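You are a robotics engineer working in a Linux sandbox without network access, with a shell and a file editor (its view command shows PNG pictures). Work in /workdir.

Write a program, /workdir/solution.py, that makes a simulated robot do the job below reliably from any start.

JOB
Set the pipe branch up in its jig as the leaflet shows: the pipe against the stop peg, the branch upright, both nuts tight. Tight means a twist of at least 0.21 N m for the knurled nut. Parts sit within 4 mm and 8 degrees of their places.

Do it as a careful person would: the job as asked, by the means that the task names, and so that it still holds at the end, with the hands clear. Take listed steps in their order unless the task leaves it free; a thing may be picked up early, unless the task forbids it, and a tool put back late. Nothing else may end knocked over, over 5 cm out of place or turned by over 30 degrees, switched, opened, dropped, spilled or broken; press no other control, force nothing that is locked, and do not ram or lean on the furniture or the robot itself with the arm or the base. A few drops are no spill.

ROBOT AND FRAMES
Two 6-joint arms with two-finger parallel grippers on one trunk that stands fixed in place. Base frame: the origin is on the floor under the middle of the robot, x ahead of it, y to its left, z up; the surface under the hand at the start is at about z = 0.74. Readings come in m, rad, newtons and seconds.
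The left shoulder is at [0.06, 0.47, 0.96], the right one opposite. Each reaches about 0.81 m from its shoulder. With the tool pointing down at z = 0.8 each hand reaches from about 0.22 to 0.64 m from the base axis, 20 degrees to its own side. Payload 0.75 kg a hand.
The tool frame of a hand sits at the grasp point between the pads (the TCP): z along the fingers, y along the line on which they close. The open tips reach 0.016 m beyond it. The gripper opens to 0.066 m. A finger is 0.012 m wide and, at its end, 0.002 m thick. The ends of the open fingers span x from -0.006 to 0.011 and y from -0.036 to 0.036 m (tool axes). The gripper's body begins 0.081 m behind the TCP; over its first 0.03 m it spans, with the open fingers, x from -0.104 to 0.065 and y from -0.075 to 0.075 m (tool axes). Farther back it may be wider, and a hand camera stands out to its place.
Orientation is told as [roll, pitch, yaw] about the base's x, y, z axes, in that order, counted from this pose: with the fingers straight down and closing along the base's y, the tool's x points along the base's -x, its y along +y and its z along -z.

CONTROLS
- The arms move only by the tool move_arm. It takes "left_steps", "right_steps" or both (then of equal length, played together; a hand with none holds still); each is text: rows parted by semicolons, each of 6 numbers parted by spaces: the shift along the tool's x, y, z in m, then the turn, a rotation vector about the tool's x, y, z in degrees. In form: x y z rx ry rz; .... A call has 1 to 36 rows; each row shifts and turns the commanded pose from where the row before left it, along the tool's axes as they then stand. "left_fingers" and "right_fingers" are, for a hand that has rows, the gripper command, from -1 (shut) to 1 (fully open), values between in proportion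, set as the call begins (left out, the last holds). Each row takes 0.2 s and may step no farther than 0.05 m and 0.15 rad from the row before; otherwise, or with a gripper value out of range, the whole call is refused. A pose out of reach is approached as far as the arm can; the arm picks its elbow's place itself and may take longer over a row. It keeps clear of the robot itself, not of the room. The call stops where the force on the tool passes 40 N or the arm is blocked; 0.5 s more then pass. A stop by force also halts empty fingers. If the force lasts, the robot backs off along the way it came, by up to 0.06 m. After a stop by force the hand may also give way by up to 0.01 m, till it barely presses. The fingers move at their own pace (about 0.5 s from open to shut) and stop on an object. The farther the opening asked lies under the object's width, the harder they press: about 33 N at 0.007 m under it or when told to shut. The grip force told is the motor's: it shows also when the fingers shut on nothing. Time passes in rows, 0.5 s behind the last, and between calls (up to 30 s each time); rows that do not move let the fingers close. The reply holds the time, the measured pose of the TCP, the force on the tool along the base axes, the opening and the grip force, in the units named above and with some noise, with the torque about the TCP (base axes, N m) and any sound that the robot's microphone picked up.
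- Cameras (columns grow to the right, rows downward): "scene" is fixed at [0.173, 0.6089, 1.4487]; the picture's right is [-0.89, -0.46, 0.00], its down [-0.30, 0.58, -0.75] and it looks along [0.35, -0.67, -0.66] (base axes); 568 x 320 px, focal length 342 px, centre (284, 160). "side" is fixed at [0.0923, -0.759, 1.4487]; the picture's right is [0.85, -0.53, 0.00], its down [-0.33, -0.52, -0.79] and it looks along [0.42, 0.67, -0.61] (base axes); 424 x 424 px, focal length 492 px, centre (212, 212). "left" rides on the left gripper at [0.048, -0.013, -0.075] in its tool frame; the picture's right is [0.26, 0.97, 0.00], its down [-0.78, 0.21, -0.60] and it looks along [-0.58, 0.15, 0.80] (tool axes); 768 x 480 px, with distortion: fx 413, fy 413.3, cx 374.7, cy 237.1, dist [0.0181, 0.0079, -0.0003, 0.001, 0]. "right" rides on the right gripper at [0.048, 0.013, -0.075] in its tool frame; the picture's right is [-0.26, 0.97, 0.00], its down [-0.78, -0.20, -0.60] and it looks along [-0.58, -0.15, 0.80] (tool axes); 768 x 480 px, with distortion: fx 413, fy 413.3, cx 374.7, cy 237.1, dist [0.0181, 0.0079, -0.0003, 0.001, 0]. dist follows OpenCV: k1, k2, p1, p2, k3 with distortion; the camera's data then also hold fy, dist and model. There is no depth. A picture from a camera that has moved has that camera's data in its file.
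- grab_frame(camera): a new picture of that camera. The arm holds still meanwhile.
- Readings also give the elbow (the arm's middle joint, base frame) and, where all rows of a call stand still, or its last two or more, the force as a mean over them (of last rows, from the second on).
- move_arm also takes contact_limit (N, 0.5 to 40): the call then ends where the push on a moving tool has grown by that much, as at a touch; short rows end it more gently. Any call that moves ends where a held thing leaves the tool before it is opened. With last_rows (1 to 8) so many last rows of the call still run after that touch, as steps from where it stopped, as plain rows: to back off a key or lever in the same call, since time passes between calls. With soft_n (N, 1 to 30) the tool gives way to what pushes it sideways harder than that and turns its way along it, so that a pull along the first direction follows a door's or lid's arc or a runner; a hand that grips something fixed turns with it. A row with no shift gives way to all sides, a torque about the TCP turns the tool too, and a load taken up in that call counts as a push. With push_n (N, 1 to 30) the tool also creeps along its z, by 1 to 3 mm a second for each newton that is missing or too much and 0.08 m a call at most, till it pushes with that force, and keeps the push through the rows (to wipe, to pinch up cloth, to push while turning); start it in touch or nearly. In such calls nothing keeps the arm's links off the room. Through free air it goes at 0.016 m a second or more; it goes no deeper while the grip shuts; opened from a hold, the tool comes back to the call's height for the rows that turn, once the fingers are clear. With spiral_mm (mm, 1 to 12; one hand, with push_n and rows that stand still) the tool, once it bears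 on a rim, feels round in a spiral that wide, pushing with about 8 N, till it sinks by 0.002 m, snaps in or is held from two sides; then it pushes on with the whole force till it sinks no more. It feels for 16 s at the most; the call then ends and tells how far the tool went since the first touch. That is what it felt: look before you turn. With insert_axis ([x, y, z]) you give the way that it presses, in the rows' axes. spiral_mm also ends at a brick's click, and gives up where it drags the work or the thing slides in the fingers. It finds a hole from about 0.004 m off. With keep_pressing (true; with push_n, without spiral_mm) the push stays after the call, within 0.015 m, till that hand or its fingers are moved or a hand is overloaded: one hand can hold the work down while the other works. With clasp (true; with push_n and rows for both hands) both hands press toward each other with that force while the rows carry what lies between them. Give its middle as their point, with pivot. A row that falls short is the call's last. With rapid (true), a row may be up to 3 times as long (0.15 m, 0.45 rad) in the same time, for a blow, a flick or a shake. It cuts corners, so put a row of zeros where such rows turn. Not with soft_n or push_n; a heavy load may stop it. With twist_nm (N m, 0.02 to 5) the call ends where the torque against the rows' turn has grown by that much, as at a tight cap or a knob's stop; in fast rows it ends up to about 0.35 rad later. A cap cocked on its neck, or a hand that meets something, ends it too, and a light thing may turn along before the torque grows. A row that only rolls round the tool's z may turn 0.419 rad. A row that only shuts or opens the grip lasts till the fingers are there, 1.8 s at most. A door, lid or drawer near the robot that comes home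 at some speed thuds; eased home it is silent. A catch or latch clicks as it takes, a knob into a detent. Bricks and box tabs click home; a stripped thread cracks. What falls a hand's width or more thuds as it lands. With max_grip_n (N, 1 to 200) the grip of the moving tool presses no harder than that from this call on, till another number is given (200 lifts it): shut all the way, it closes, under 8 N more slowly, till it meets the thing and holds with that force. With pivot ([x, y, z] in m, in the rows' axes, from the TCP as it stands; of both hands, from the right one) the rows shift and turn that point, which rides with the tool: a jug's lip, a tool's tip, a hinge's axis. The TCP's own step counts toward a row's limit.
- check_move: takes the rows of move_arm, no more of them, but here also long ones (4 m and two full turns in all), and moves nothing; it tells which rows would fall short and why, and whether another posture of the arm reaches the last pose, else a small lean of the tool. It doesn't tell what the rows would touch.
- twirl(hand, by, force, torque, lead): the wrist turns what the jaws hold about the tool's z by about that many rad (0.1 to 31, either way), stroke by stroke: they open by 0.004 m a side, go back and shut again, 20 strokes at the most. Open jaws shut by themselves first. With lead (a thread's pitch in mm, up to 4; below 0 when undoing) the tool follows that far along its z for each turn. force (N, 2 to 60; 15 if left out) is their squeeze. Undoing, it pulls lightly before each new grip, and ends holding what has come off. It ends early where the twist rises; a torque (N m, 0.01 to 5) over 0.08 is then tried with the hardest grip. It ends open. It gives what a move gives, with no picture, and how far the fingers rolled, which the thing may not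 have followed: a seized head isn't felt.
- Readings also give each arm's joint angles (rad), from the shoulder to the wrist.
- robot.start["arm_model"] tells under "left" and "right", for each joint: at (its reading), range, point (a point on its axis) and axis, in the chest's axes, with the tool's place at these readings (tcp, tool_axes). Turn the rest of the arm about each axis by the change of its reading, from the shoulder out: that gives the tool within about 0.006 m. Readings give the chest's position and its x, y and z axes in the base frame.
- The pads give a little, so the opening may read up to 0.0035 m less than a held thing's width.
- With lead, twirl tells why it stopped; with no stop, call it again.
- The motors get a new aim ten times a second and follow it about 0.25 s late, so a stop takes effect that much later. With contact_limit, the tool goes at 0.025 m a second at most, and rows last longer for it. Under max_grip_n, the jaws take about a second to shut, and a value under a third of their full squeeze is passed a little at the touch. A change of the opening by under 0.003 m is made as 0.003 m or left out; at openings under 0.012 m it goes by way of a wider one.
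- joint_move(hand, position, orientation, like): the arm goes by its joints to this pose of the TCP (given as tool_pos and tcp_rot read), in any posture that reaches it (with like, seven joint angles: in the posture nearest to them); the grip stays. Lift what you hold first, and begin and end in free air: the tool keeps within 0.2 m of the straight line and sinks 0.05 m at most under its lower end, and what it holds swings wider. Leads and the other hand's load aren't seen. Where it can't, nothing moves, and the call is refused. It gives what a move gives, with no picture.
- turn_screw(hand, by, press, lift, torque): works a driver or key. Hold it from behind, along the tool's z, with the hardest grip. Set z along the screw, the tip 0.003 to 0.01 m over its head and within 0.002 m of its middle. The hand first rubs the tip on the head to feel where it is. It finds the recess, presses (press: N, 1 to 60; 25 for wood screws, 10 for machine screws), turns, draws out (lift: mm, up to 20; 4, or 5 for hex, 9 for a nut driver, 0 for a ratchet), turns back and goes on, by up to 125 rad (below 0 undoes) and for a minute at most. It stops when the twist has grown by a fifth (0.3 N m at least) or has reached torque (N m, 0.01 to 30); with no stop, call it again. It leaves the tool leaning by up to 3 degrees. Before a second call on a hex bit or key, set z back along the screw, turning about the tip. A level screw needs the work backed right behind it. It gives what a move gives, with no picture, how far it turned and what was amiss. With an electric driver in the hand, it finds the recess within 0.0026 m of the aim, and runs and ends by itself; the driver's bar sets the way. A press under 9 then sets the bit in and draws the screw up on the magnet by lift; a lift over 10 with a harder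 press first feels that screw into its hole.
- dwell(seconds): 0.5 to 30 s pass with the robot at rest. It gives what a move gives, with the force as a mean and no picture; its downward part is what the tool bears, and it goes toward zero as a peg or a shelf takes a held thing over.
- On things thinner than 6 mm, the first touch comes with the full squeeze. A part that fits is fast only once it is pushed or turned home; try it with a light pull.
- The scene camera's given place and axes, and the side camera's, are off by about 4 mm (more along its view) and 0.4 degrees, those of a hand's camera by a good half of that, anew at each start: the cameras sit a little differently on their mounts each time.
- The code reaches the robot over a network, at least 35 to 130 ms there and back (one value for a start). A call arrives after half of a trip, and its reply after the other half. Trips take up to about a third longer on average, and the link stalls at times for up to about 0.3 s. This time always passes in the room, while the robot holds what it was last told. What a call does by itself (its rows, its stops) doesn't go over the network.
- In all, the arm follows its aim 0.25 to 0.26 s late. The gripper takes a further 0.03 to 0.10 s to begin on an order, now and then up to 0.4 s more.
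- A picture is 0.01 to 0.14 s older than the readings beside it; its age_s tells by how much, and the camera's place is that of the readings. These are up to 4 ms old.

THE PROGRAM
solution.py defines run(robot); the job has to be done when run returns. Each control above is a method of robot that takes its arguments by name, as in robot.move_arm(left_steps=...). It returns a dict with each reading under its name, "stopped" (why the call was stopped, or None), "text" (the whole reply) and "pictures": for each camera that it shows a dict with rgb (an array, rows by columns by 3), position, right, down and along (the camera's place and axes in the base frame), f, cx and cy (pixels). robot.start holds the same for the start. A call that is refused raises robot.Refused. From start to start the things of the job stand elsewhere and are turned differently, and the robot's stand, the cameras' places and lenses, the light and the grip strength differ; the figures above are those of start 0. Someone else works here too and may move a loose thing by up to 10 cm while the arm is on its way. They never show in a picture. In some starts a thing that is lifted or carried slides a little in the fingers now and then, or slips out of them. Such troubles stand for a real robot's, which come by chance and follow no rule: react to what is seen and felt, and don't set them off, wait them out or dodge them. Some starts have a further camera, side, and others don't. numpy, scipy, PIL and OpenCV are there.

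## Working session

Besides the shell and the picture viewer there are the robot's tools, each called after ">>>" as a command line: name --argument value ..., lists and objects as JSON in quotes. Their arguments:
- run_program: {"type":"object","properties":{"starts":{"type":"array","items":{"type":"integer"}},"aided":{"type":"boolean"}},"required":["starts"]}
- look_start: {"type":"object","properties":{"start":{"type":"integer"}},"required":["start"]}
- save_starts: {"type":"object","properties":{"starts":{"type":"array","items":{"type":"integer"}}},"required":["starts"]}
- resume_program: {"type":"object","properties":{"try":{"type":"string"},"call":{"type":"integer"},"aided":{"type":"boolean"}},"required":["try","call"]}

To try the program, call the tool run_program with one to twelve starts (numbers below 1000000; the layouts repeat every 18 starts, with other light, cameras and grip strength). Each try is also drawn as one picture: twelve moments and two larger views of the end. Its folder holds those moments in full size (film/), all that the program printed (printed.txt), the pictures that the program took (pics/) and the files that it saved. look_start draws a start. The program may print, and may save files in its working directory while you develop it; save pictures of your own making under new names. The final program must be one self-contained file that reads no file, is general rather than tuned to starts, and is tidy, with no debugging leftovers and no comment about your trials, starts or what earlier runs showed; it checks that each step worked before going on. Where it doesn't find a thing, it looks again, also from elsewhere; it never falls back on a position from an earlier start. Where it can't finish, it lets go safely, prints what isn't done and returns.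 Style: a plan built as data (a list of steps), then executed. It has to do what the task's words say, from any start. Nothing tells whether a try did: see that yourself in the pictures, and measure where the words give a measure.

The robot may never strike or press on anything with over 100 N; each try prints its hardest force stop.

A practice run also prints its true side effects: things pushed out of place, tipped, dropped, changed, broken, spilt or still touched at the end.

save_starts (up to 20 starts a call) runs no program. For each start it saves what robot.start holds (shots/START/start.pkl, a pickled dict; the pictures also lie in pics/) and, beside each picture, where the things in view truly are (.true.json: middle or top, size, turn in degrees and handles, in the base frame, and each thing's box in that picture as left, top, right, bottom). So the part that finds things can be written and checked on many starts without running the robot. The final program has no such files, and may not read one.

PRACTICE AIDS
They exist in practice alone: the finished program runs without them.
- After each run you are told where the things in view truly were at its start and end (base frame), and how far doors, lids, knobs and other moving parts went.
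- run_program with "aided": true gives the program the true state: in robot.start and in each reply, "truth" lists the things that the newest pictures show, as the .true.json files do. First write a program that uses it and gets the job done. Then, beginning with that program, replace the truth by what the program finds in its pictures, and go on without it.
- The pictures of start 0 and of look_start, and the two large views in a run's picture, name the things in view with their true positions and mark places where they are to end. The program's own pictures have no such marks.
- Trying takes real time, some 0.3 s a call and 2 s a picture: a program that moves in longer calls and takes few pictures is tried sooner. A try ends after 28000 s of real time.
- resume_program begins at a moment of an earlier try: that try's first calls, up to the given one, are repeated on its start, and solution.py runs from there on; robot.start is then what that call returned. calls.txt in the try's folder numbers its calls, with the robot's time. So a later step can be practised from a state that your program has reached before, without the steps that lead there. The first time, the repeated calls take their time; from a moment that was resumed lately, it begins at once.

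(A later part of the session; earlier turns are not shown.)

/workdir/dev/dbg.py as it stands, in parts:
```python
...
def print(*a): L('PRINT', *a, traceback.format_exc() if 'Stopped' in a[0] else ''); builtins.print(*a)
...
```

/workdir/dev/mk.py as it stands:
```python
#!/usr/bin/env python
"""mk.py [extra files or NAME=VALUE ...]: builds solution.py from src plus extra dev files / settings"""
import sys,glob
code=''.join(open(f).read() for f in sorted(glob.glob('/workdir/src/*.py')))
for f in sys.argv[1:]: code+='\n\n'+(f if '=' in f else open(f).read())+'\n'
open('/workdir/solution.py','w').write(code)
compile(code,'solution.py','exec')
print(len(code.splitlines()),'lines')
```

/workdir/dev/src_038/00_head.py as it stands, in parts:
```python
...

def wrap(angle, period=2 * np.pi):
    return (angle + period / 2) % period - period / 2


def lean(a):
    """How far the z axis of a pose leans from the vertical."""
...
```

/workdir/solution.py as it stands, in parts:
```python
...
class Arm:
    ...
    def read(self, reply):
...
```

```bash
cd /workdir; export OMP_NUM_THREADS=1; python dev/mk.py; awk 'length>120{print FILENAME": "FNR}' solution.py; python - <<'E'
import ast,re,collections
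src=open('/workdir/solution.py').read()
t=ast.parse(src)
names=collections.Counter()
for n in ast.walk(t):
    if isinstance(n,ast.Name) and isinstance(n.ctx,ast.Load): names[n.id]+=1
    if isinstance(n,ast.Attribute) and isinstance(n.ctx,ast.Load): names[n.attr]+=1
defs=[]
for n in ast.walk(t):
    if isinstance(n,(ast.FunctionDef,ast.ClassDef)): defs.append((n.name,n.lineno))
    if isinstance(n,ast.Name) and isinstance(n.ctx,ast.Store): defs.append((n.id,n.lineno))
    if isinstance(n,ast.Attribute) and isinstance(n.ctx,ast.Store): defs.append((n.attr,n.lineno))
    if isinstance(n,(ast.Import,ast.ImportFrom)):
        for a in n.names: defs.append((a.asname or a.name,n.lineno))
for d,l in defs:
    if names[d]==0 and not d.startswith('_'): print('unused',d,l)
# unused args / locals per function
for f in ast.walk(t):
    if isinstance(f,ast.FunctionDef):
        loads={n.id for n in ast.walk(f) if isinstance(n,ast.Name) and isinstance(n.ctx,ast.Load)}
        for a in f.args.args:
            if a.arg not in loads and a.arg!='self': print('unused arg',f.name,a.arg)
        for n in ast.walk(f):
            if isinstance(n,ast.Name) and isinstance(n.ctx,ast.Store) and n.id not in loads and n.id!='_': print('unused local',f.name,n.id)
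E
cat dev/dbg.py | head -120; cat dev/s.sh
```

```text
2290 lines
unused wrap 90
unused run 2280
unused plumb 2063
unused arg outlines eye
unused arg outlines eye
# ---- development harness: logging, checkpoints, resume
import pickle, sys, time, types, traceback, os, io, builtins
np.set_printoptions(precision=1, suppress=True, linewidth=200)
class D: limit = 1e9; n = 0; t = 0; log = None; marks = []; truth = []; depth = 0; fitter = None; t0 = time.time(); reply = None
def L(*a):
    if D.log is None: D.log = open('log.txt', 'w')
    builtins.print(f'{D.n:4d} {D.t:6.1f}', ' ' * D.depth, *a, file=D.log, flush=True)
def print(*a): L('PRINT', *a, traceback.format_exc() if 'Stopped' in a[0] else ''); builtins.print(*a)
class Budget(BaseException): pass
class Rob:
    def __init__(s, r): s.r = r; s.start = r.start; s.Refused = r.Refused
    def __getattr__(s, name):
        f = getattr(s.r, name)
        def call(**k):
            D.n += 1
            if D.n > D.limit: raise Budget
            out = f(**k); D.t = out.get('time', D.t); D.reply = out
            if name == 'grab_frame': D.truth = out.get('truth') or []; out['pictures'][k['camera']]['n'] = D.n
            if out.get('stopped'): L('STOPPED', out['stopped'])
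            if 'sound' in out.get('text', ''): L('SOUND', [l for l in out['text'].splitlines() if 'sound' in l])
            return out
        return call
def P(a): return f'{a[:3,3]*1e3} h{heading(a)/DEG:.1f} l{lean(a)/DEG:.1f}'
def H(a): return f'{carry(a,PINCH[:3,3])*1e3} tilt{180-lean(a)/DEG:.0f} roll{np.arcsin(a[2,1])/DEG:.0f}'
def wrapm(cls, name, after=None, before=None):
    f = getattr(cls, name)
    def g(self, *a, **k):
        if before:
            m = before(self, *a, **k)
            if m: L(m)
        D.depth += 1
        try: out = f(self, *a, **k)
        except Trouble as e: L(f'!! {name}: {e}'); raise
        finally: D.depth -= 1
        if after:
            m = after(self, out, *a, **k)
            if m: L(m)
        return out
    setattr(cls, name, g)
_vi = View.__init__
def vi(self, arm, data): _vi(self, arm, data); self.n = data.get('n')
View.__init__ = vi
def mark(view, shape, f, label, screens=()):
    back = inverse(view.camera)
    px = trace(view.picture, shape, f.at, [(o, back @ a) for o, a in screens]).pixels
    D.marks.append((view.n, view.arm.name, label, f.support, f.count, px.astype(np.float32), f.at, view.camera, view.opening, view.arm.mount.value))
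    return f'[{view.n}] {label} {f.support:.2f}({f.count}) step {f.step[:3]*1e3} {f.step[3:]/DEG}'
wrapm(View, 'check_jig', lambda v, f, screens=(), tries=1: mark(v, JIG, f, 'jig', screens))
def cp(v, f, part, screens=(), tries=1):
    sd = np.sqrt(np.diag(v.arm.belief.cov[part.guess.index, part.guess.index]))
    return mark(v, part.kind.shape, f, part.kind.name, screens) + f' -> {P(part.at)} sd {sd[:3]*1e3} {sd[3:]/DEG}' + (T(part) if part.kind is NUT else '')
wrapm(View, 'check_part', cp)
wrapm(View, 'check_mount', lambda v, f: None if f.good else f'mount {f.support:.2f}')
wrapm(View, 'discover_jig', lambda v, f, s: f'discover {f.support:.2f}')
def A(arm): return f'{H(arm.hand)} lag {arm.lag*1e3} F {arm.force} w {arm.opening*1e3:.1f}'
def I(v): return ' '.join('%.0f' % x for x in v * 1e3)
_inch = Arm.inch
def inch(a, turns):
    q = a.joints; _inch(a, turns); L(f'inch ({I(turns)})>({I(a.joints - q)}) {A(a)}')
Arm.inch = inch
wrapm(Arm, 'hover', lambda a, o, g, h, *r: f'hover {h*1e3:.0f} over {H(g)} -> {A(a)} miss {I(a.joints_for(g) - a.dip(h) - a.joints)}')
wrapm(Arm, 'circle', lambda a, o, hand, axis, f, l, fi, *r, **k: f'NUT circle {f/DEG:.0f}->{l/DEG:.0f} at {heading(a.hand @ inverse(hand))/DEG:.1f} Mz {a.moment[2]:.2f} {o} {A(a)}')
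wrapm(Arm, 'stir', lambda a, o, k, r: f'stir {r*1e3:.1f} -> {A(a)}')
wrapm(Arm, 'glide', lambda a, o, *g, **k: f'glide to {H(g[0])} -> {A(a)}')
wrapm(Arm, 'set_fingers', lambda a, o, w: f'fingers {w} grip {D.reply[a.name+"_finger_force"]} -> {A(a)}')
wrapm(Arm, 'creep', lambda a, o, g, key, *r, **k: 'crept %.1f %.1f' % tuple(1e3 * x for x in a.miss(g, key)[:2]))
wrapm(Bench, 'go', lambda b, o, arm, g, *r: f'go {arm.name} {H(g)} -> {A(arm)} q {arm.joints/DEG}')
wrapm(Bench, 'inspect', lambda b, o, part, lead: f'inspected {bool(o)} {P(part.at)} ' + T(part), lambda b, part, lead: f'inspect {part.kind.name} {P(lead)}')
wrapm(Bench, 'credible', lambda b, o, part, views, edges: f'credible {o} edges {edges:.2f}')
wrapm(Bench, 'survey', lambda b, o, *r: f'surveyed base {P(inverse(b.base.value))} offs {[a.offsets.value/DEG for a in b.arms]}', lambda b, *r: 'survey')
wrapm(Fitter, 'choose', lambda b, o, *r: f'PLAN {o.arm.name} {"final" if o.final else "relay"}{o.end.sweep or ""} c{o.cost:.1f} w{o.width*1e3:.0f} {H(r[0].at@o.grip)} > {H(o.goal@o.grip)} goal {P(o.goal)}' if o else 'PLAN none')
for _n in ('pick', 'bring', 'let_go', 'set_down', 'insert', 'free_hand', 'plumb', 'screw', 'screw_on', 'swivel'):
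    wrapm(Fitter, _n, None, lambda b, *r, _n=_n, **k: _n.upper())
wrapm(Fitter, 'sink', lambda b, o, arm, goal, *r, **k: f'SUNK {(arm.load.at-goal)[:3,3]*1e3} Fz {arm.force[2]}', lambda b, *r, **k: 'SINK')
wrapm(Fitter, 'sees_load', lambda b, o, arm, *r: f'load {o} {P(arm.load.at)} ' + T(arm.load))
wrapm(Fitter, 'sits', lambda b, o, part, step: f'SITS {o} {P(part.at)} ' + T(part))
wrapm(Fitter, 'seen_in_place', lambda b, o, step, *r: f'SEEN {step.name} {o} {P(b.parts[step.name].at)} ' + T(b.parts[step.name]))
wrapm(Fitter, 'review', lambda b, o: f'REVIEW {o} ' + ' '.join('%.1f/%.1f' % (p.kind.misfit(p.at, b.steps[n].place)[0]*1e3, p.kind.misfit(p.at, b.steps[n].place)[1]/DEG) for n, p in b.parts.items() if p in b.fitted))
OX = {0:(0,0),1:(5,0),2:(5,5),3:(5,5),4:(5,10),5:(5,10),6:(5,5),7:(0,0),8:(5,5),9:(5,5),10:(5,5),11:(5,5),12:(0,5),13:(0,0),14:(0,0),15:(0,-5),16:(0,0),17:(0,10)}
def T(part):
    if not D.truth: return ''
    o = inverse(D.fitter.base.value)[:3, 3]
    origin = np.array([0.471 + 0.05 * round((o[0] - 0.471) / 0.05), -0.06 + 0.05 * round((o[1] + 0.06) / 0.05), 0.74])
    mid = carry(part.at, part.kind.shape.middle)
    t = min(D.truth, key=lambda t: np.linalg.norm(t['centre'] - origin - mid))
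    return f"| truth {t['name']} {(t['centre']-origin)*1e3} err {(mid-t['centre']+origin)*1e3} yaw {t['yaw']} tilt {t['tilt']}"
KINDS = {k.name: k for k in (VEE, PEG, PIPE, SADDLE, STRAP, NUT, BRANCH, FLANGE)}
class Pk(pickle.Pickler):
    def persistent_id(s, o):
        if isinstance(o, Rob): return 'robot'
        if isinstance(o, Kind): return o.name
    def reducer_override(s, o):
        if isinstance(o, Picture):
            d = {k: v for k, v in o.__dict__.items() if k not in ('slopes', 'colours', 'rgb', 'open_view')}
            return repic, (d, cv2.imencode('.png', o.rgb)[1], cv2.imencode('.png', o.open_view)[1])
        return NotImplemented
def repic(d, rgb, ov):
    p = Picture(dict(rgb=cv2.imdecode(rgb, -1), f=1, cx=0, cy=0, right=[1,0,0], down=[0,1,0], along=[0,0,1], position=[0,0,0]))
    p.__dict__.update(d); p.open_view = cv2.imdecode(ov, -1); return p
class Unpk(pickle.Unpickler):
    def persistent_load(s, k): return s.robot if k == 'robot' else KINDS[k]
    def find_class(s, m, n): return globals()[n] if n in globals() and not m.startswith(('numpy', 'builtins', 'scipy')) else super().find_class(m, n)
D.leads = []
_send = Arm.send
def send(self, path, fingers=None, **o):
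    before = self.joints.copy(); out = _send(self, path, fingers, **o)
    D.leads.append((D.n, self.name, sys._getframe(2).f_code.co_name, before, np.array(path), self.joints.copy(), self.command, self.force, self.moment, self.load.kind.name if self.load else None))
    return out
Arm.send = send
wrapm(Arm, 'settle', lambda a, o: f'settle -> {A(a)}')
def checkpoint(fitter, k):
    pickle.dump(D.leads, open('leads.pkl', 'wb'))
    m = types.ModuleType(__name__); m.__dict__.update(globals()); sys.modules[__name__] = m
    with open(f'state{k}.pkl', 'wb') as f: Pk(f).dump((fitter, k, D.n))
    pickle.dump(D.marks, open('marks.pkl', 'wb'))
def restore(path, robot):
    u = Unpk(open(path, 'rb')); u.robot = robot; return u.load()
RESUME = None; BUDGET = 450; UPTO = 99; EXTRA = None
_do = Fitter.do
class Enough(BaseException): pass
#!/bin/bash
# s.sh RUNGLOB [first step] : key lines of logs
for d in /workdir/runs/$1*; do echo "#### $(basename $d)"; sed -n "/STEP ${2:-}/,\$p" $d/log.txt | grep -E 'STEP|PLAN|!!|SUNK|SITS|SEEN .* False|CRASH|SOUND|inspected False|PRINT|Error|END|ENOUGH|survey$|REVIEW|SCREW_ON' | sed -E 's/ +/ /g; s/\[ /[/g; s/^ ?([0-9]+) [0-9.]+ /\1 /; s/ goal .*//; s/ \(real.*//; s/===== //; s/\| truth [a-z ]*/T/; s/ err \[[^]]*\]//; s/; the commanded.*//' | awk '{if($2=="!!"){if($1==p)next;p=$1} print}' | cut -c1-130; tail -1 $d/log.txt; done
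```

```bash
cd /workdir; export OMP_NUM_THREADS=1; python - <<'E'
p='/workdir/src/00_head.py'
s=open(p).read()
old='''def wrap(angle, period=2 * np.pi):
    return (angle + period / 2) % period - period / 2


'''
assert old in s
open(p,'w').write(s.replace(old,''))
E
grep -n "wrap(" src/* dev/dbg.py; sed -n 120,200p dev/dbg.py; python dev/mk.py dev/dbg.py; rm -rf dev/src_039; cp -r src dev/src_039; df -h /workdir | tail -1; free -m
```

```text
class Enough(BaseException): pass
def do(self, step, early=False):
    k = [s.name for s in PLAN].index(step.name)
    D.fitter = self
    if k >= UPTO and not early: raise Enough
    if not early: checkpoint(self, k)
    D.limit = D.n + BUDGET
    L(f'===== STEP {k} {step.name} (real {time.time()-D.t0:.0f} s, cpu {time.process_time():.0f} s)')
    try: _do(self, step, early)
    finally: D.limit = D.n + 40
Fitter.do = do
_run = run
def run(robot):
    robot = Rob(robot)
    try:
        if RESUME:
            fitter, k, D.n = restore(RESUME, robot); D.fitter = fitter
            if EXTRA: EXTRA(fitter)
            else:
                fitter.steps = {s.name: s for s in PLAN}
                for step in PLAN[k:]: fitter.do(step)
                fitter.review(); fitter.withdraw()
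        else: _run(robot)
        L('END')
    except Enough: L('ENOUGH'); checkpoint(D.fitter, UPTO)
    except (Exception, Budget) as e:
        L('CRASH', traceback.format_exc()); builtins.print('crash', repr(e))
    pickle.dump(D.marks, open('marks.pkl', 'wb')); pickle.dump(D.leads, open('leads.pkl', 'wb'))
    L(f'real {time.time()-D.t0:.0f} s, cpu {time.process_time():.0f} s')

DROP = ()
D.dropped = set()
_pick = Fitter.pick
def pick(self, part, transfer):
    _pick(self, part, transfer)
    if part not in D.dropped and part.kind.name in DROP:
        D.dropped.add(part); arm = transfer.arm
        rng = np.random.default_rng(int(abs(arm.joints.sum()) * 1e5))
        harsh = rng.uniform() ** 1.5
        for _ in range(30):
            goal = shift(*-0.03 * harsh * unit(arm.outwards(arm.hand[:3, 3])) + 0.07 * harsh * UP) @ arm.hand @ turn(rng.normal(size=3) * (0.05 if part.kind is PIPE else 0.1 + 0.2 * harsh))
            if arm.room(goal) > 0.05: break
        else: goal = shift(z=0.03) @ arm.hand
        arm.glide(goal); arm.set_fingers(WIDEST); L('SOUND DROPPED at', P(part.at))
        raise Trouble('dropped on purpose')
Fitter.pick = pick
2454 lines
/dev/vda        252G   13G   69G  16% /
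               total        used        free      shared  buff/cache   available
Mem:            3984         359        3065          13         812        3624
Swap:              0           0           0
```

>>> run_program --starts '[55,56,57,58,59,60,61,62,63]' --aided true

```text
start 55: the program ran to its end; ended at 1769 s after 796 calls; force stops 0; side effects: none; picture: runs/039_start55/film.png
truly, at the start (base frame, m): vee block middle [0.551, -0.249, 0.757], turned -87.0 degrees; clamp strap middle [0.745, -0.354, 0.745], turned 107.0 degrees; vee block middle [0.617, -0.297, 0.757], turned -93.0 degrees; clamp strap middle [0.409, -0.233, 0.745], turned 43.0 degrees; drilled pipe middle [0.528, -0.395, 0.764], turned 177.0 degrees; stop peg middle [0.584, 0.231, 0.771], turned 8.0 degrees; branch saddle middle [0.375, -0.091, 0.755], turned 123.0 degrees; short branch pipe middle [0.639, 0.135, 0.77], turned 176.0 degrees; pipe flange middle [0.716, 0.25, 0.749], turned -57.0 degrees; knurled nut middle [0.418, 0.072, 0.748], turned -117.0 degrees; knurled nut middle [0.328, 0.083, 0.748], turned -126.0 degrees
truly, at the end (base frame, m): vee block middle [0.521, -0.158, 0.773], turned -90.0 degrees; clamp strap middle [0.555, -0.001, 0.824], turned -89.0 degrees; vee block middle [0.521, 0.038, 0.773], turned 90.0 degrees; clamp strap middle [0.555, -0.12, 0.824], turned -90.0 degrees; drilled pipe middle [0.521, -0.061, 0.798], turned -90.0 degrees; stop peg middle [0.521, -0.189, 0.773], turned 11.0 degrees; branch saddle middle [0.521, -0.061, 0.826], turned 90.0 degrees; short branch pipe middle [0.522, -0.061, 0.857], turned 162.0 degrees; pipe flange middle [0.522, -0.061, 0.884], turned -90.0 degrees; knurled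 nut middle [0.557, 0.0, 0.837], turned -150.0 degrees; knurled nut middle [0.557, -0.12, 0.837], turned -146.0 degrees; square tube leg middle [0.515, 0.44, 0.795], turned -90.0 degrees; square tube leg middle [0.395, 0.745, 0.795], turned -90.0 degrees
The pipe branch is set up in its jig.

start 56: the program ran to its end; ended at 1754 s after 806 calls; force stops 0; side effects: none; picture: runs/039_start56/film.png
truly, at the start (base frame, m): vee block middle [0.392, -0.399, 0.757], turned 162.0 degrees; clamp strap middle [0.428, -0.315, 0.745], turned -91.0 degrees; vee block middle [0.566, -0.351, 0.757], turned 152.0 degrees; clamp strap middle [0.576, -0.238, 0.745], turned 92.0 degrees; drilled pipe middle [0.486, -0.325, 0.774], turned -90.0 degrees; stop peg middle [0.608, 0.263, 0.771], turned -173.0 degrees; branch saddle middle [0.409, 0.002, 0.755], turned -28.0 degrees; short branch pipe middle [0.678, 0.208, 0.77], turned 10.0 degrees; pipe flange middle [0.331, 0.215, 0.749], turned 2.0 degrees; knurled nut middle [0.552, 0.239, 0.748], turned 58.0 degrees; knurled nut middle [0.579, 0.338, 0.748], turned 41.0 degrees; square tube leg middle [0.395, 0.795, 0.795], turned -90.0 degrees; square tube leg middle [0.395, 0.885, 0.795], turned -90.0 degrees; cross rib middle [0.57, 0.666, 0.769], turned 0.0 degrees; square tube leg middle [0.515, 0.49, 0.795], turned -90.0 degrees; short apron middle [0.57, 0.632, 0.769], turned 0.0 degrees
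truly, at the end (base frame, m): vee block middle [0.521, 0.088, 0.773], turned -90.0 degrees; clamp strap middle [0.555, 0.05, 0.824], turned -90.0 degrees; vee block middle [0.521, -0.108, 0.773], turned 90.0 degrees; clamp strap middle [0.555, -0.069, 0.824], turned -90.0 degrees; drilled pipe middle [0.521, -0.012, 0.798], turned 90.0 degrees; stop peg middle [0.521, -0.14, 0.773], turned 111.0 degrees; branch saddle middle [0.521, -0.011, 0.826], turned -91.0 degrees; short branch pipe middle [0.522, -0.011, 0.857], turned -5.0 degrees; pipe flange middle [0.522, -0.011, 0.884], turned -180.0 degrees; knurled nut middle [0.557, 0.05, 0.837], turned 45.0 degrees; knurled nut middle [0.557, -0.07, 0.837], turned -58.0 degrees; square tube leg middle [0.515, 0.49, 0.795], turned -90.0 degrees
The pipe branch is set up in its jig.

start 57: the program ran to its end; ended at 1888 s after 874 calls; force stops 0; side effects: none; picture: runs/039_start57/film.png
truly, at the start (base frame, m): vee block middle [0.376, -0.185, 0.757], turned -84.0 degrees; clamp strap middle [0.345, -0.061, 0.745], turned -152.0 degrees; vee block middle [0.688, -0.276, 0.757], turned -105.0 degrees; clamp strap middle [0.549, -0.204, 0.745], turned -116.0 degrees; drilled pipe middle [0.486, -0.325, 0.774], turned -90.0 degrees; stop peg middle [0.589, 0.178, 0.771], turned 38.0 degrees; branch saddle middle [0.67, 0.157, 0.755], turned 113.0 degrees; short branch pipe middle [0.537, 0.222, 0.77], turned 113.0 degrees; pipe flange middle [0.394, 0.072, 0.749], turned -162.0 degrees; knurled nut middle [0.335, 0.191, 0.748], turned 147.0 degrees; knurled nut middle [0.546, 0.298, 0.748], turned 138.0 degrees
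truly, at the end (base frame, m): vee block middle [0.521, 0.088, 0.773], turned 90.0 degrees; clamp strap middle [0.555, 0.049, 0.824], turned -90.0 degrees; vee block middle [0.521, -0.108, 0.773], turned -90.0 degrees; clamp strap middle [0.555, -0.07, 0.824], turned -90.0 degrees; drilled pipe middle [0.521, -0.01, 0.798], turned -90.0 degrees; stop peg middle [0.521, -0.139, 0.773], turned 34.0 degrees; branch saddle middle [0.521, -0.01, 0.826], turned 90.0 degrees; short branch pipe middle [0.521, -0.01, 0.857], turned 65.0 degrees; pipe flange middle [0.521, -0.01, 0.884], turned -180.0 degrees; knurled nut middle [0.557, 0.05, 0.837], turned -145.0 degrees; knurled nut middle [0.557, -0.07, 0.837], turned 93.0 degrees; square tube leg middle [0.515, 0.49, 0.795], turned -90.0 degrees
The pipe branch is set up in its jig.

start 58: the program ran to its end; ended at 1762 s after 775 calls; force stops 0; side effects: none; picture: runs/039_start58/film.png
truly, at the start (base frame, m): vee block middle [0.721, -0.332, 0.757], turned 16.0 degrees; clamp strap middle [0.715, -0.442, 0.745], turned 7.0 degrees; vee block middle [0.583, -0.326, 0.757], turned -111.0 degrees; clamp strap middle [0.65, -0.156, 0.745], turned -6.0 degrees; drilled pipe middle [0.399, -0.197, 0.761], turned -94.0 degrees; stop peg middle [0.582, 0.249, 0.771], turned 114.0 degrees; branch saddle middle [0.52, 0.267, 0.755], turned -113.0 degrees; short branch pipe middle [0.647, 0.13, 0.77], turned 41.0 degrees; pipe flange middle [0.369, 0.103, 0.749], turned -81.0 degrees; knurled nut middle [0.578, 0.314, 0.748], turned 175.0 degrees; knurled nut middle [0.348, 0.286, 0.748], turned -87.0 degrees; keeper bar middle [0.481, -0.95, 0.744], turned -90.0 degrees; new roller middle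 [0.551, -0.92, 0.747], turned -90.0 degrees; scrap tray middle [0.531, -0.5, 0.754], turned -90.0 degrees; thumb knob middle [0.551, -0.99, 0.748], turned -90.0 degrees
truly, at the end (base frame, m): vee block middle [0.521, 0.138, 0.773], turned 90.0 degrees; clamp strap middle [0.554, 0.1, 0.824], turned -90.0 degrees; vee block middle [0.521, -0.058, 0.773], turned -90.0 degrees; clamp strap middle [0.555, -0.021, 0.824], turned -90.0 degrees; drilled pipe middle [0.521, 0.039, 0.798], turned -90.0 degrees; stop peg middle [0.521, -0.089, 0.773], turned 55.0 degrees; branch saddle middle [0.521, 0.04, 0.826], turned -89.0 degrees; short branch pipe middle [0.521, 0.039, 0.857], turned 117.0 degrees; pipe flange middle [0.521, 0.039, 0.884], turned 0.0 degrees; knurled nut middle [0.557, 0.1, 0.837], turned 177.0 degrees; knurled nut middle [0.557, -0.02, 0.837], turned 178.0 degrees; square tube leg middle [0.515, 0.54, 0.795], turned -90.0 degrees; scrap tray middle [0.531, -0.5, 0.754], turned -90.0 degrees
The pipe branch is set up in its jig.

start 59: the program ran to its end; ended at 1820 s after 826 calls; force stops 0; side effects: none; picture: runs/039_start59/film.png
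truly, at the start (base frame, m): vee block middle [0.32, 0.023, 0.757], turned -1.0 degrees; clamp strap middle [0.714, -0.251, 0.745], turned -94.0 degrees; vee block middle [0.405, 0.036, 0.757], turned 174.0 degrees; clamp strap middle [0.555, -0.311, 0.745], turned 27.0 degrees; drilled pipe middle [0.459, -0.285, 0.767], turned -10.0 degrees; stop peg middle [0.64, 0.27, 0.771], turned 131.0 degrees; branch saddle middle [0.313, 0.221, 0.755], turned 92.0 degrees; short branch pipe middle [0.545, 0.273, 0.77], turned 128.0 degrees; pipe flange middle [0.472, 0.384, 0.749], turned 149.0 degrees; knurled nut middle [0.407, 0.176, 0.748], turned -159.0 degrees; knurled nut middle [0.597, 0.27, 0.748], turned 94.0 degrees; square tube leg middle [0.515, 0.54, 0.795], turned -90.0 degrees
truly, at the end (base frame, m): vee block middle [0.521, 0.138, 0.773], turned 90.0 degrees; clamp strap middle [0.555, -0.021, 0.824], turned -89.0 degrees; vee block middle [0.521, -0.058, 0.773], turned 90.0 degrees; clamp strap middle [0.554, 0.1, 0.824], turned -90.0 degrees; drilled pipe middle [0.521, 0.04, 0.798], turned 90.0 degrees; stop peg middle [0.521, -0.089, 0.773], turned 127.0 degrees; branch saddle middle [0.521, 0.039, 0.826], turned -91.0 degrees; short branch pipe middle [0.522, 0.039, 0.857], turned 99.0 degrees; pipe flange middle [0.522, 0.039, 0.884], turned -180.0 degrees; knurled nut middle [0.557, -0.02, 0.837], turned -76.0 degrees; knurled nut middle [0.557, 0.1, 0.837], turned 80.0 degrees; square tube leg middle [0.515, 0.54, 0.795], turned -90.0 degrees; scrap tray middle [0.531, -0.5, 0.754], turned -90.0 degrees
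The pipe branch is set up in its jig.

start 60: the program ran to its end; ended at 2089 s after 965 calls; force stops 0; side effects: none; picture: runs/039_start60/film.png
truly, at the start (base frame, m): vee block middle [0.424, -0.202, 0.757], turned -101.0 degrees; clamp strap middle [0.667, -0.277, 0.745], turned 60.0 degrees; vee block middle [0.398, -0.052, 0.757], turned 118.0 degrees; clamp strap middle [0.616, -0.361, 0.745], turned 68.0 degrees; drilled pipe middle [0.44, -0.422, 0.762], turned 91.0 degrees; stop peg middle [0.556, 0.192, 0.771], turned -25.0 degrees; branch saddle middle [0.654, 0.151, 0.755], turned -167.0 degrees; short branch pipe middle [0.495, 0.227, 0.77], turned 47.0 degrees; pipe flange middle [0.398, 0.078, 0.749], turned 82.0 degrees; knurled nut middle [0.329, 0.047, 0.748], turned 135.0 degrees; knurled nut middle [0.52, 0.316, 0.748], turned 11.0 degrees
truly, at the end (base frame, m): vee block middle [0.521, -0.108, 0.773], turned -90.0 degrees; clamp strap middle [0.555, 0.05, 0.824], turned -90.0 degrees; vee block middle [0.521, 0.088, 0.773], turned 90.0 degrees; clamp strap middle [0.554, -0.071, 0.824], turned -90.0 degrees; drilled pipe middle [0.521, -0.012, 0.798], turned 90.0 degrees; stop peg middle [0.521, -0.14, 0.773], turned -11.0 degrees; branch saddle middle [0.521, -0.012, 0.826], turned 90.0 degrees; short branch pipe middle [0.522, -0.012, 0.857], turned 4.0 degrees; pipe flange middle [0.522, -0.012, 0.884], turned 0.0 degrees; knurled nut middle [0.557, -0.07, 0.837], turned 136.0 degrees; knurled nut middle [0.557, 0.05, 0.837], turned 55.0 degrees; square tube leg middle [0.515, 0.49, 0.795], turned -90.0 degrees
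The pipe branch is set up in its jig.

start 61: the program ran to its end; ended at 1856 s after 875 calls; force stops 0; side effects: none; picture: runs/039_start61/film.png
truly, at the start (base frame, m): vee block middle [0.338, -0.061, 0.757], turned 12.0 degrees; clamp strap middle [0.517, -0.352, 0.745], turned 87.0 degrees; vee block middle [0.587, -0.27, 0.757], turned 18.0 degrees; clamp strap middle [0.346, -0.4, 0.745], turned 89.0 degrees; drilled pipe middle [0.434, -0.427, 0.767], turned 173.0 degrees; stop peg middle [0.505, 0.195, 0.771], turned 85.0 degrees; branch saddle middle [0.601, 0.098, 0.755], turned 156.0 degrees; short branch pipe middle [0.59, -0.003, 0.77], turned 105.0 degrees; pipe flange middle [0.695, 0.186, 0.749], turned -71.0 degrees; knurled nut middle [0.26, 0.009, 0.748], turned 145.0 degrees; knurled nut middle [0.344, 0.257, 0.748], turned -133.0 degrees; square tube leg middle [0.465, 0.44, 0.795], turned -90.0 degrees; square tube leg middle [0.555, 0.44, 0.795], turned -90.0 degrees
truly, at the end (base frame, m): vee block middle [0.471, 0.038, 0.773], turned 90.0 degrees; clamp strap middle [0.505, -0.119, 0.824], turned -90.0 degrees; vee block middle [0.471, -0.158, 0.773], turned 90.0 degrees; clamp strap middle [0.505, 0.001, 0.824], turned -91.0 degrees; drilled pipe middle [0.471, -0.062, 0.798], turned 90.0 degrees; stop peg middle [0.471, -0.19, 0.773], turned 80.0 degrees; branch saddle middle [0.472, -0.063, 0.826], turned 90.0 degrees; short branch pipe middle [0.472, -0.062, 0.857], turned 43.0 degrees; pipe flange middle [0.472, -0.062, 0.884], turned -90.0 degrees; knurled nut middle [0.507, 0.0, 0.837], turned 70.0 degrees; knurled nut middle [0.507, -0.12, 0.837], turned 151.0 degrees; square tube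 leg middle [0.465, 0.44, 0.795], turned -90.0 degrees; square tube leg middle [0.345, 0.745, 0.795], turned -90.0 degrees; short apron middle [0.52, 0.514, 0.769], turned 0.0 degrees; cross rib middle [0.52, 0.548, 0.769], turned 0.0 degrees; square tube leg middle [0.555, 0.44, 0.795], turned -90.0 degrees
The pipe branch is set up in its jig.

start 62: the program ran to its end; ended at 1856 s after 831 calls; force stops 0; side effects: none; picture: runs/039_start62/film.png
truly, at the start (base frame, m): vee block middle [0.682, -0.307, 0.757], turned -173.0 degrees; clamp strap middle [0.341, -0.168, 0.745], turned -88.0 degrees; vee block middle [0.348, -0.049, 0.757], turned 145.0 degrees; clamp strap middle [0.755, -0.335, 0.745], turned -5.0 degrees; drilled pipe middle [0.495, -0.364, 0.764], turned 19.0 degrees; stop peg middle [0.546, 0.215, 0.771], turned -43.0 degrees; branch saddle middle [0.397, 0.226, 0.755], turned -29.0 degrees; short branch pipe middle [0.505, 0.281, 0.77], turned 56.0 degrees; pipe flange middle [0.575, 0.373, 0.749], turned 116.0 degrees; knurled nut middle [0.327, 0.066, 0.748], turned -97.0 degrees; knurled nut middle [0.49, 0.36, 0.748], turned 43.0 degrees; square tube leg middle [0.515, 0.49, 0.795], turned -90.0 degrees; square tube leg middle [0.605, 0.49, 0.795], turned -90.0 degrees
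truly, at the end (base frame, m): vee block middle [0.521, -0.108, 0.773], turned -90.0 degrees; clamp strap middle [0.555, -0.07, 0.824], turned -90.0 degrees; vee block middle [0.521, 0.088, 0.773], turned 90.0 degrees; clamp strap middle [0.555, 0.049, 0.824], turned -89.0 degrees; drilled pipe middle [0.521, -0.012, 0.798], turned -90.0 degrees; stop peg middle [0.521, -0.14, 0.773], turned -40.0 degrees; branch saddle middle [0.521, -0.012, 0.826], turned -90.0 degrees; short branch pipe middle [0.522, -0.012, 0.857], turned -6.0 degrees; pipe flange middle [0.522, -0.013, 0.884], turned 0.0 degrees; knurled nut middle [0.557, -0.07, 0.837], turned -98.0 degrees; knurled nut middle [0.557, 0.05, 0.837], turned 0.0 degrees; square tube leg middle [0.515, 0.49, 0.795], turned -90.0 degrees
The pipe branch is set up in its jig.

start 63: the program ran to its end; ended at 1702 s after 758 calls; force stops 0; side effects: none; picture: runs/039_start63/film.png
truly, at the start (base frame, m): vee block middle [0.712, -0.378, 0.757], turned 95.0 degrees; clamp strap middle [0.395, -0.147, 0.745], turned -71.0 degrees; vee block middle [0.397, -0.288, 0.757], turned -173.0 degrees; clamp strap middle [0.571, -0.259, 0.745], turned 93.0 degrees; drilled pipe middle [0.486, -0.325, 0.774], turned -90.0 degrees; stop peg middle [0.581, 0.216, 0.771], turned 95.0 degrees; branch saddle middle [0.356, 0.016, 0.755], turned -130.0 degrees; short branch pipe middle [0.475, 0.268, 0.77], turned -104.0 degrees; pipe flange middle [0.382, 0.273, 0.749], turned -68.0 degrees; knurled nut middle [0.414, 0.102, 0.748], turned 143.0 degrees; knurled nut middle [0.534, 0.363, 0.748], turned -65.0 degrees
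truly, at the end (base frame, m): vee block middle [0.521, -0.108, 0.773], turned 90.0 degrees; clamp strap middle [0.555, -0.069, 0.824], turned -90.0 degrees; vee block middle [0.521, 0.088, 0.773], turned -90.0 degrees; clamp strap middle [0.554, 0.049, 0.824], turned -90.0 degrees; drilled pipe middle [0.521, -0.012, 0.798], turned -90.0 degrees; stop peg middle [0.521, -0.14, 0.773], turned 79.0 degrees; branch saddle middle [0.521, -0.012, 0.826], turned -90.0 degrees; short branch pipe middle [0.522, -0.012, 0.857], turned -90.0 degrees; pipe flange middle [0.522, -0.012, 0.884], turned 0.0 degrees; knurled nut middle [0.557, 0.05, 0.837], turned 147.0 degrees; knurled nut middle [0.557, -0.07, 0.837], turned -109.0 degrees; square tube leg middle [0.515, 0.49, 0.795], turned -90.0 degrees
The pipe branch is set up in its jig.
```

```bash
cd /workdir; for d in runs/039_start*; do echo "## $d"; grep -E '!!|SOUND|CRASH|REVIEW|inspected False|SITS False' $d/log.txt | sed -E 's/ +/ /g' | awk '{if($3=="!!"){if($1==p)next;p=$1} print}' | cut -c1-170; done
```

```text
## runs/039_start55
 794 1757.3 REVIEW [] 0.5/0.6 1.1/1.1 0.3/0.3 0.6/0.4 1.1/0.3 0.6/0.2 1.5/0.8 0.5/1.2 0.5/0.6 1.5/1.2 0.5/0.3
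## runs/039_start56
 804 1743.0 REVIEW [] 0.5/0.5 0.4/0.3 1.8/2.8 0.6/0.4 1.0/0.4 1.5/2.3 0.6/0.8 0.5/0.5 0.4/0.2 0.7/0.3 1.1/0.3
## runs/039_start57
 93 170.2 !! glide: the right arm was stopped: stopped in row 8 (right hand): the held thing left the tool; the commanded pose is now the measured one
 433 738.4 !! glide: the left arm was stopped: stopped in row 9 (left hand): the held thing left the tool; the commanded pose is now the measured one
 739 1675.6 !! go: the left arm was stopped: stopped in row 6 (left hand): the held thing left the tool; the commanded pose is now the measured one
 751 1695.9 inspected False [ 18.1 186.8 130.6] h2.6 l1.3 | truth short branch pipe [ 19. 233. 30.] err [ -0.7 -46.9 130.6] yaw 110.0 tilt 0
 872 1881.0 REVIEW [] 2.4/1.6 0.5/1.3 0.7/1.0 0.5/0.3 1.5/1.2 0.8/0.4 0.8/0.7 0.3/0.8 0.5/0.5 0.5/0.4 0.6/0.1
## runs/039_start58
 773 1750.7 REVIEW [] 0.5/0.3 0.4/0.4 0.3/0.6 0.8/0.3 0.7/0.9 1.1/0.5 1.5/0.8 0.6/1.0 0.5/1.0 1.8/0.3 0.9/0.2
## runs/039_start59
 101 191.7 !! go: the left arm was stopped: stopped in row 22 (left hand): the held thing left the tool; the commanded pose is now the measured one
 221 385.6 !! pick: the saddle is no longer where it was
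 230 400.5 inspected False [-207.4 182.4 -0.2] h123.4 l0.1 | truth branch saddle [-210. 262. 15.] err [ 2.6 -79.6 -0.2] yaw 94.0 tilt 0
 313 541.7 inspected False [-204.7 474.2 -0.7] h90.3 l0.6 | truth pipe flange [-49. 344. 9.] err [-155.6 130.2 -4.8] yaw 149.0 tilt 0
 317 553.5 inspected False [288.9 15.3 0. ] h-95.3 l0.0 | truth leaflet [310. 15. 133.] err [ -21.1 0.3 -128.1] yaw -79.0 tilt 0
 824 1813.2 REVIEW [] 0.5/0.5 0.4/0.5 0.7/1.1 1.1/0.6 0.6/1.0 0.9/1.1 0.7/1.1 0.5/0.5 0.7/0.7 1.3/0.5 1.4/0.5
## runs/039_start60
 194 334.0 !! pick: the fingers did not close on the pipe
 214 369.2 !! glide: the right arm was stopped: stopped in row 8 (right hand): the held thing left the tool; the commanded pose is now the measured one
 222 382.4 inspected False [ -76.9 -399. 68.1] h-87.2 l74.8 | truth drilled pipe [-214. -406. 22.] err [137.1 7. 46.1] yaw 88.0 tilt 6
 462 779.1 !! go: the left arm was stopped: stopped in row 7 (left hand): the held thing left the tool; the commanded pose is now the measured one
 872 1923.6 !! glide: the left arm was stopped: stopped in row 9 (left hand): the held thing left the tool; the commanded pose is now the measured one
 963 2077.3 REVIEW [] 0.5/0.5 0.5/0.5 1.4/3.8 1.6/2.1 1.7/1.6 1.3/0.6 0.9/0.5 0.8/0.8 0.4/0.6 1.6/0.4 0.7/0.6
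## runs/039_start61
 873 1844.6 REVIEW [] 0.3/0.5 0.4/0.8 1.4/3.2 0.7/0.4 1.8/0.7 0.9/0.2 1.2/0.9 0.4/1.1 0.4/0.6 1.0/0.4 1.1/0.4
## runs/039_start62
 326 555.9 !! bring: the strap has swung too far in the fingers
 331 571.5 !! bring: the strap has swung too far in the fingers
 333 573.6 !! bring: the strap has swung too far in the fingers
 829 1844.0 REVIEW [] 0.4/0.4 0.2/0.4 1.1/2.9 0.6/0.3 1.6/1.5 0.5/0.3 1.1/1.7 0.8/0.9 0.6/0.4 1.1/1.1 1.5/0.1
## runs/039_start63
 756 1690.3 REVIEW [] 1.6/0.9 1.5/0.4 1.0/1.8 1.1/0.7 0.8/0.8 1.0/0.7 0.7/1.1 0.5/1.2 0.7/0.4 1.3/1.5 1.1/0.4
```

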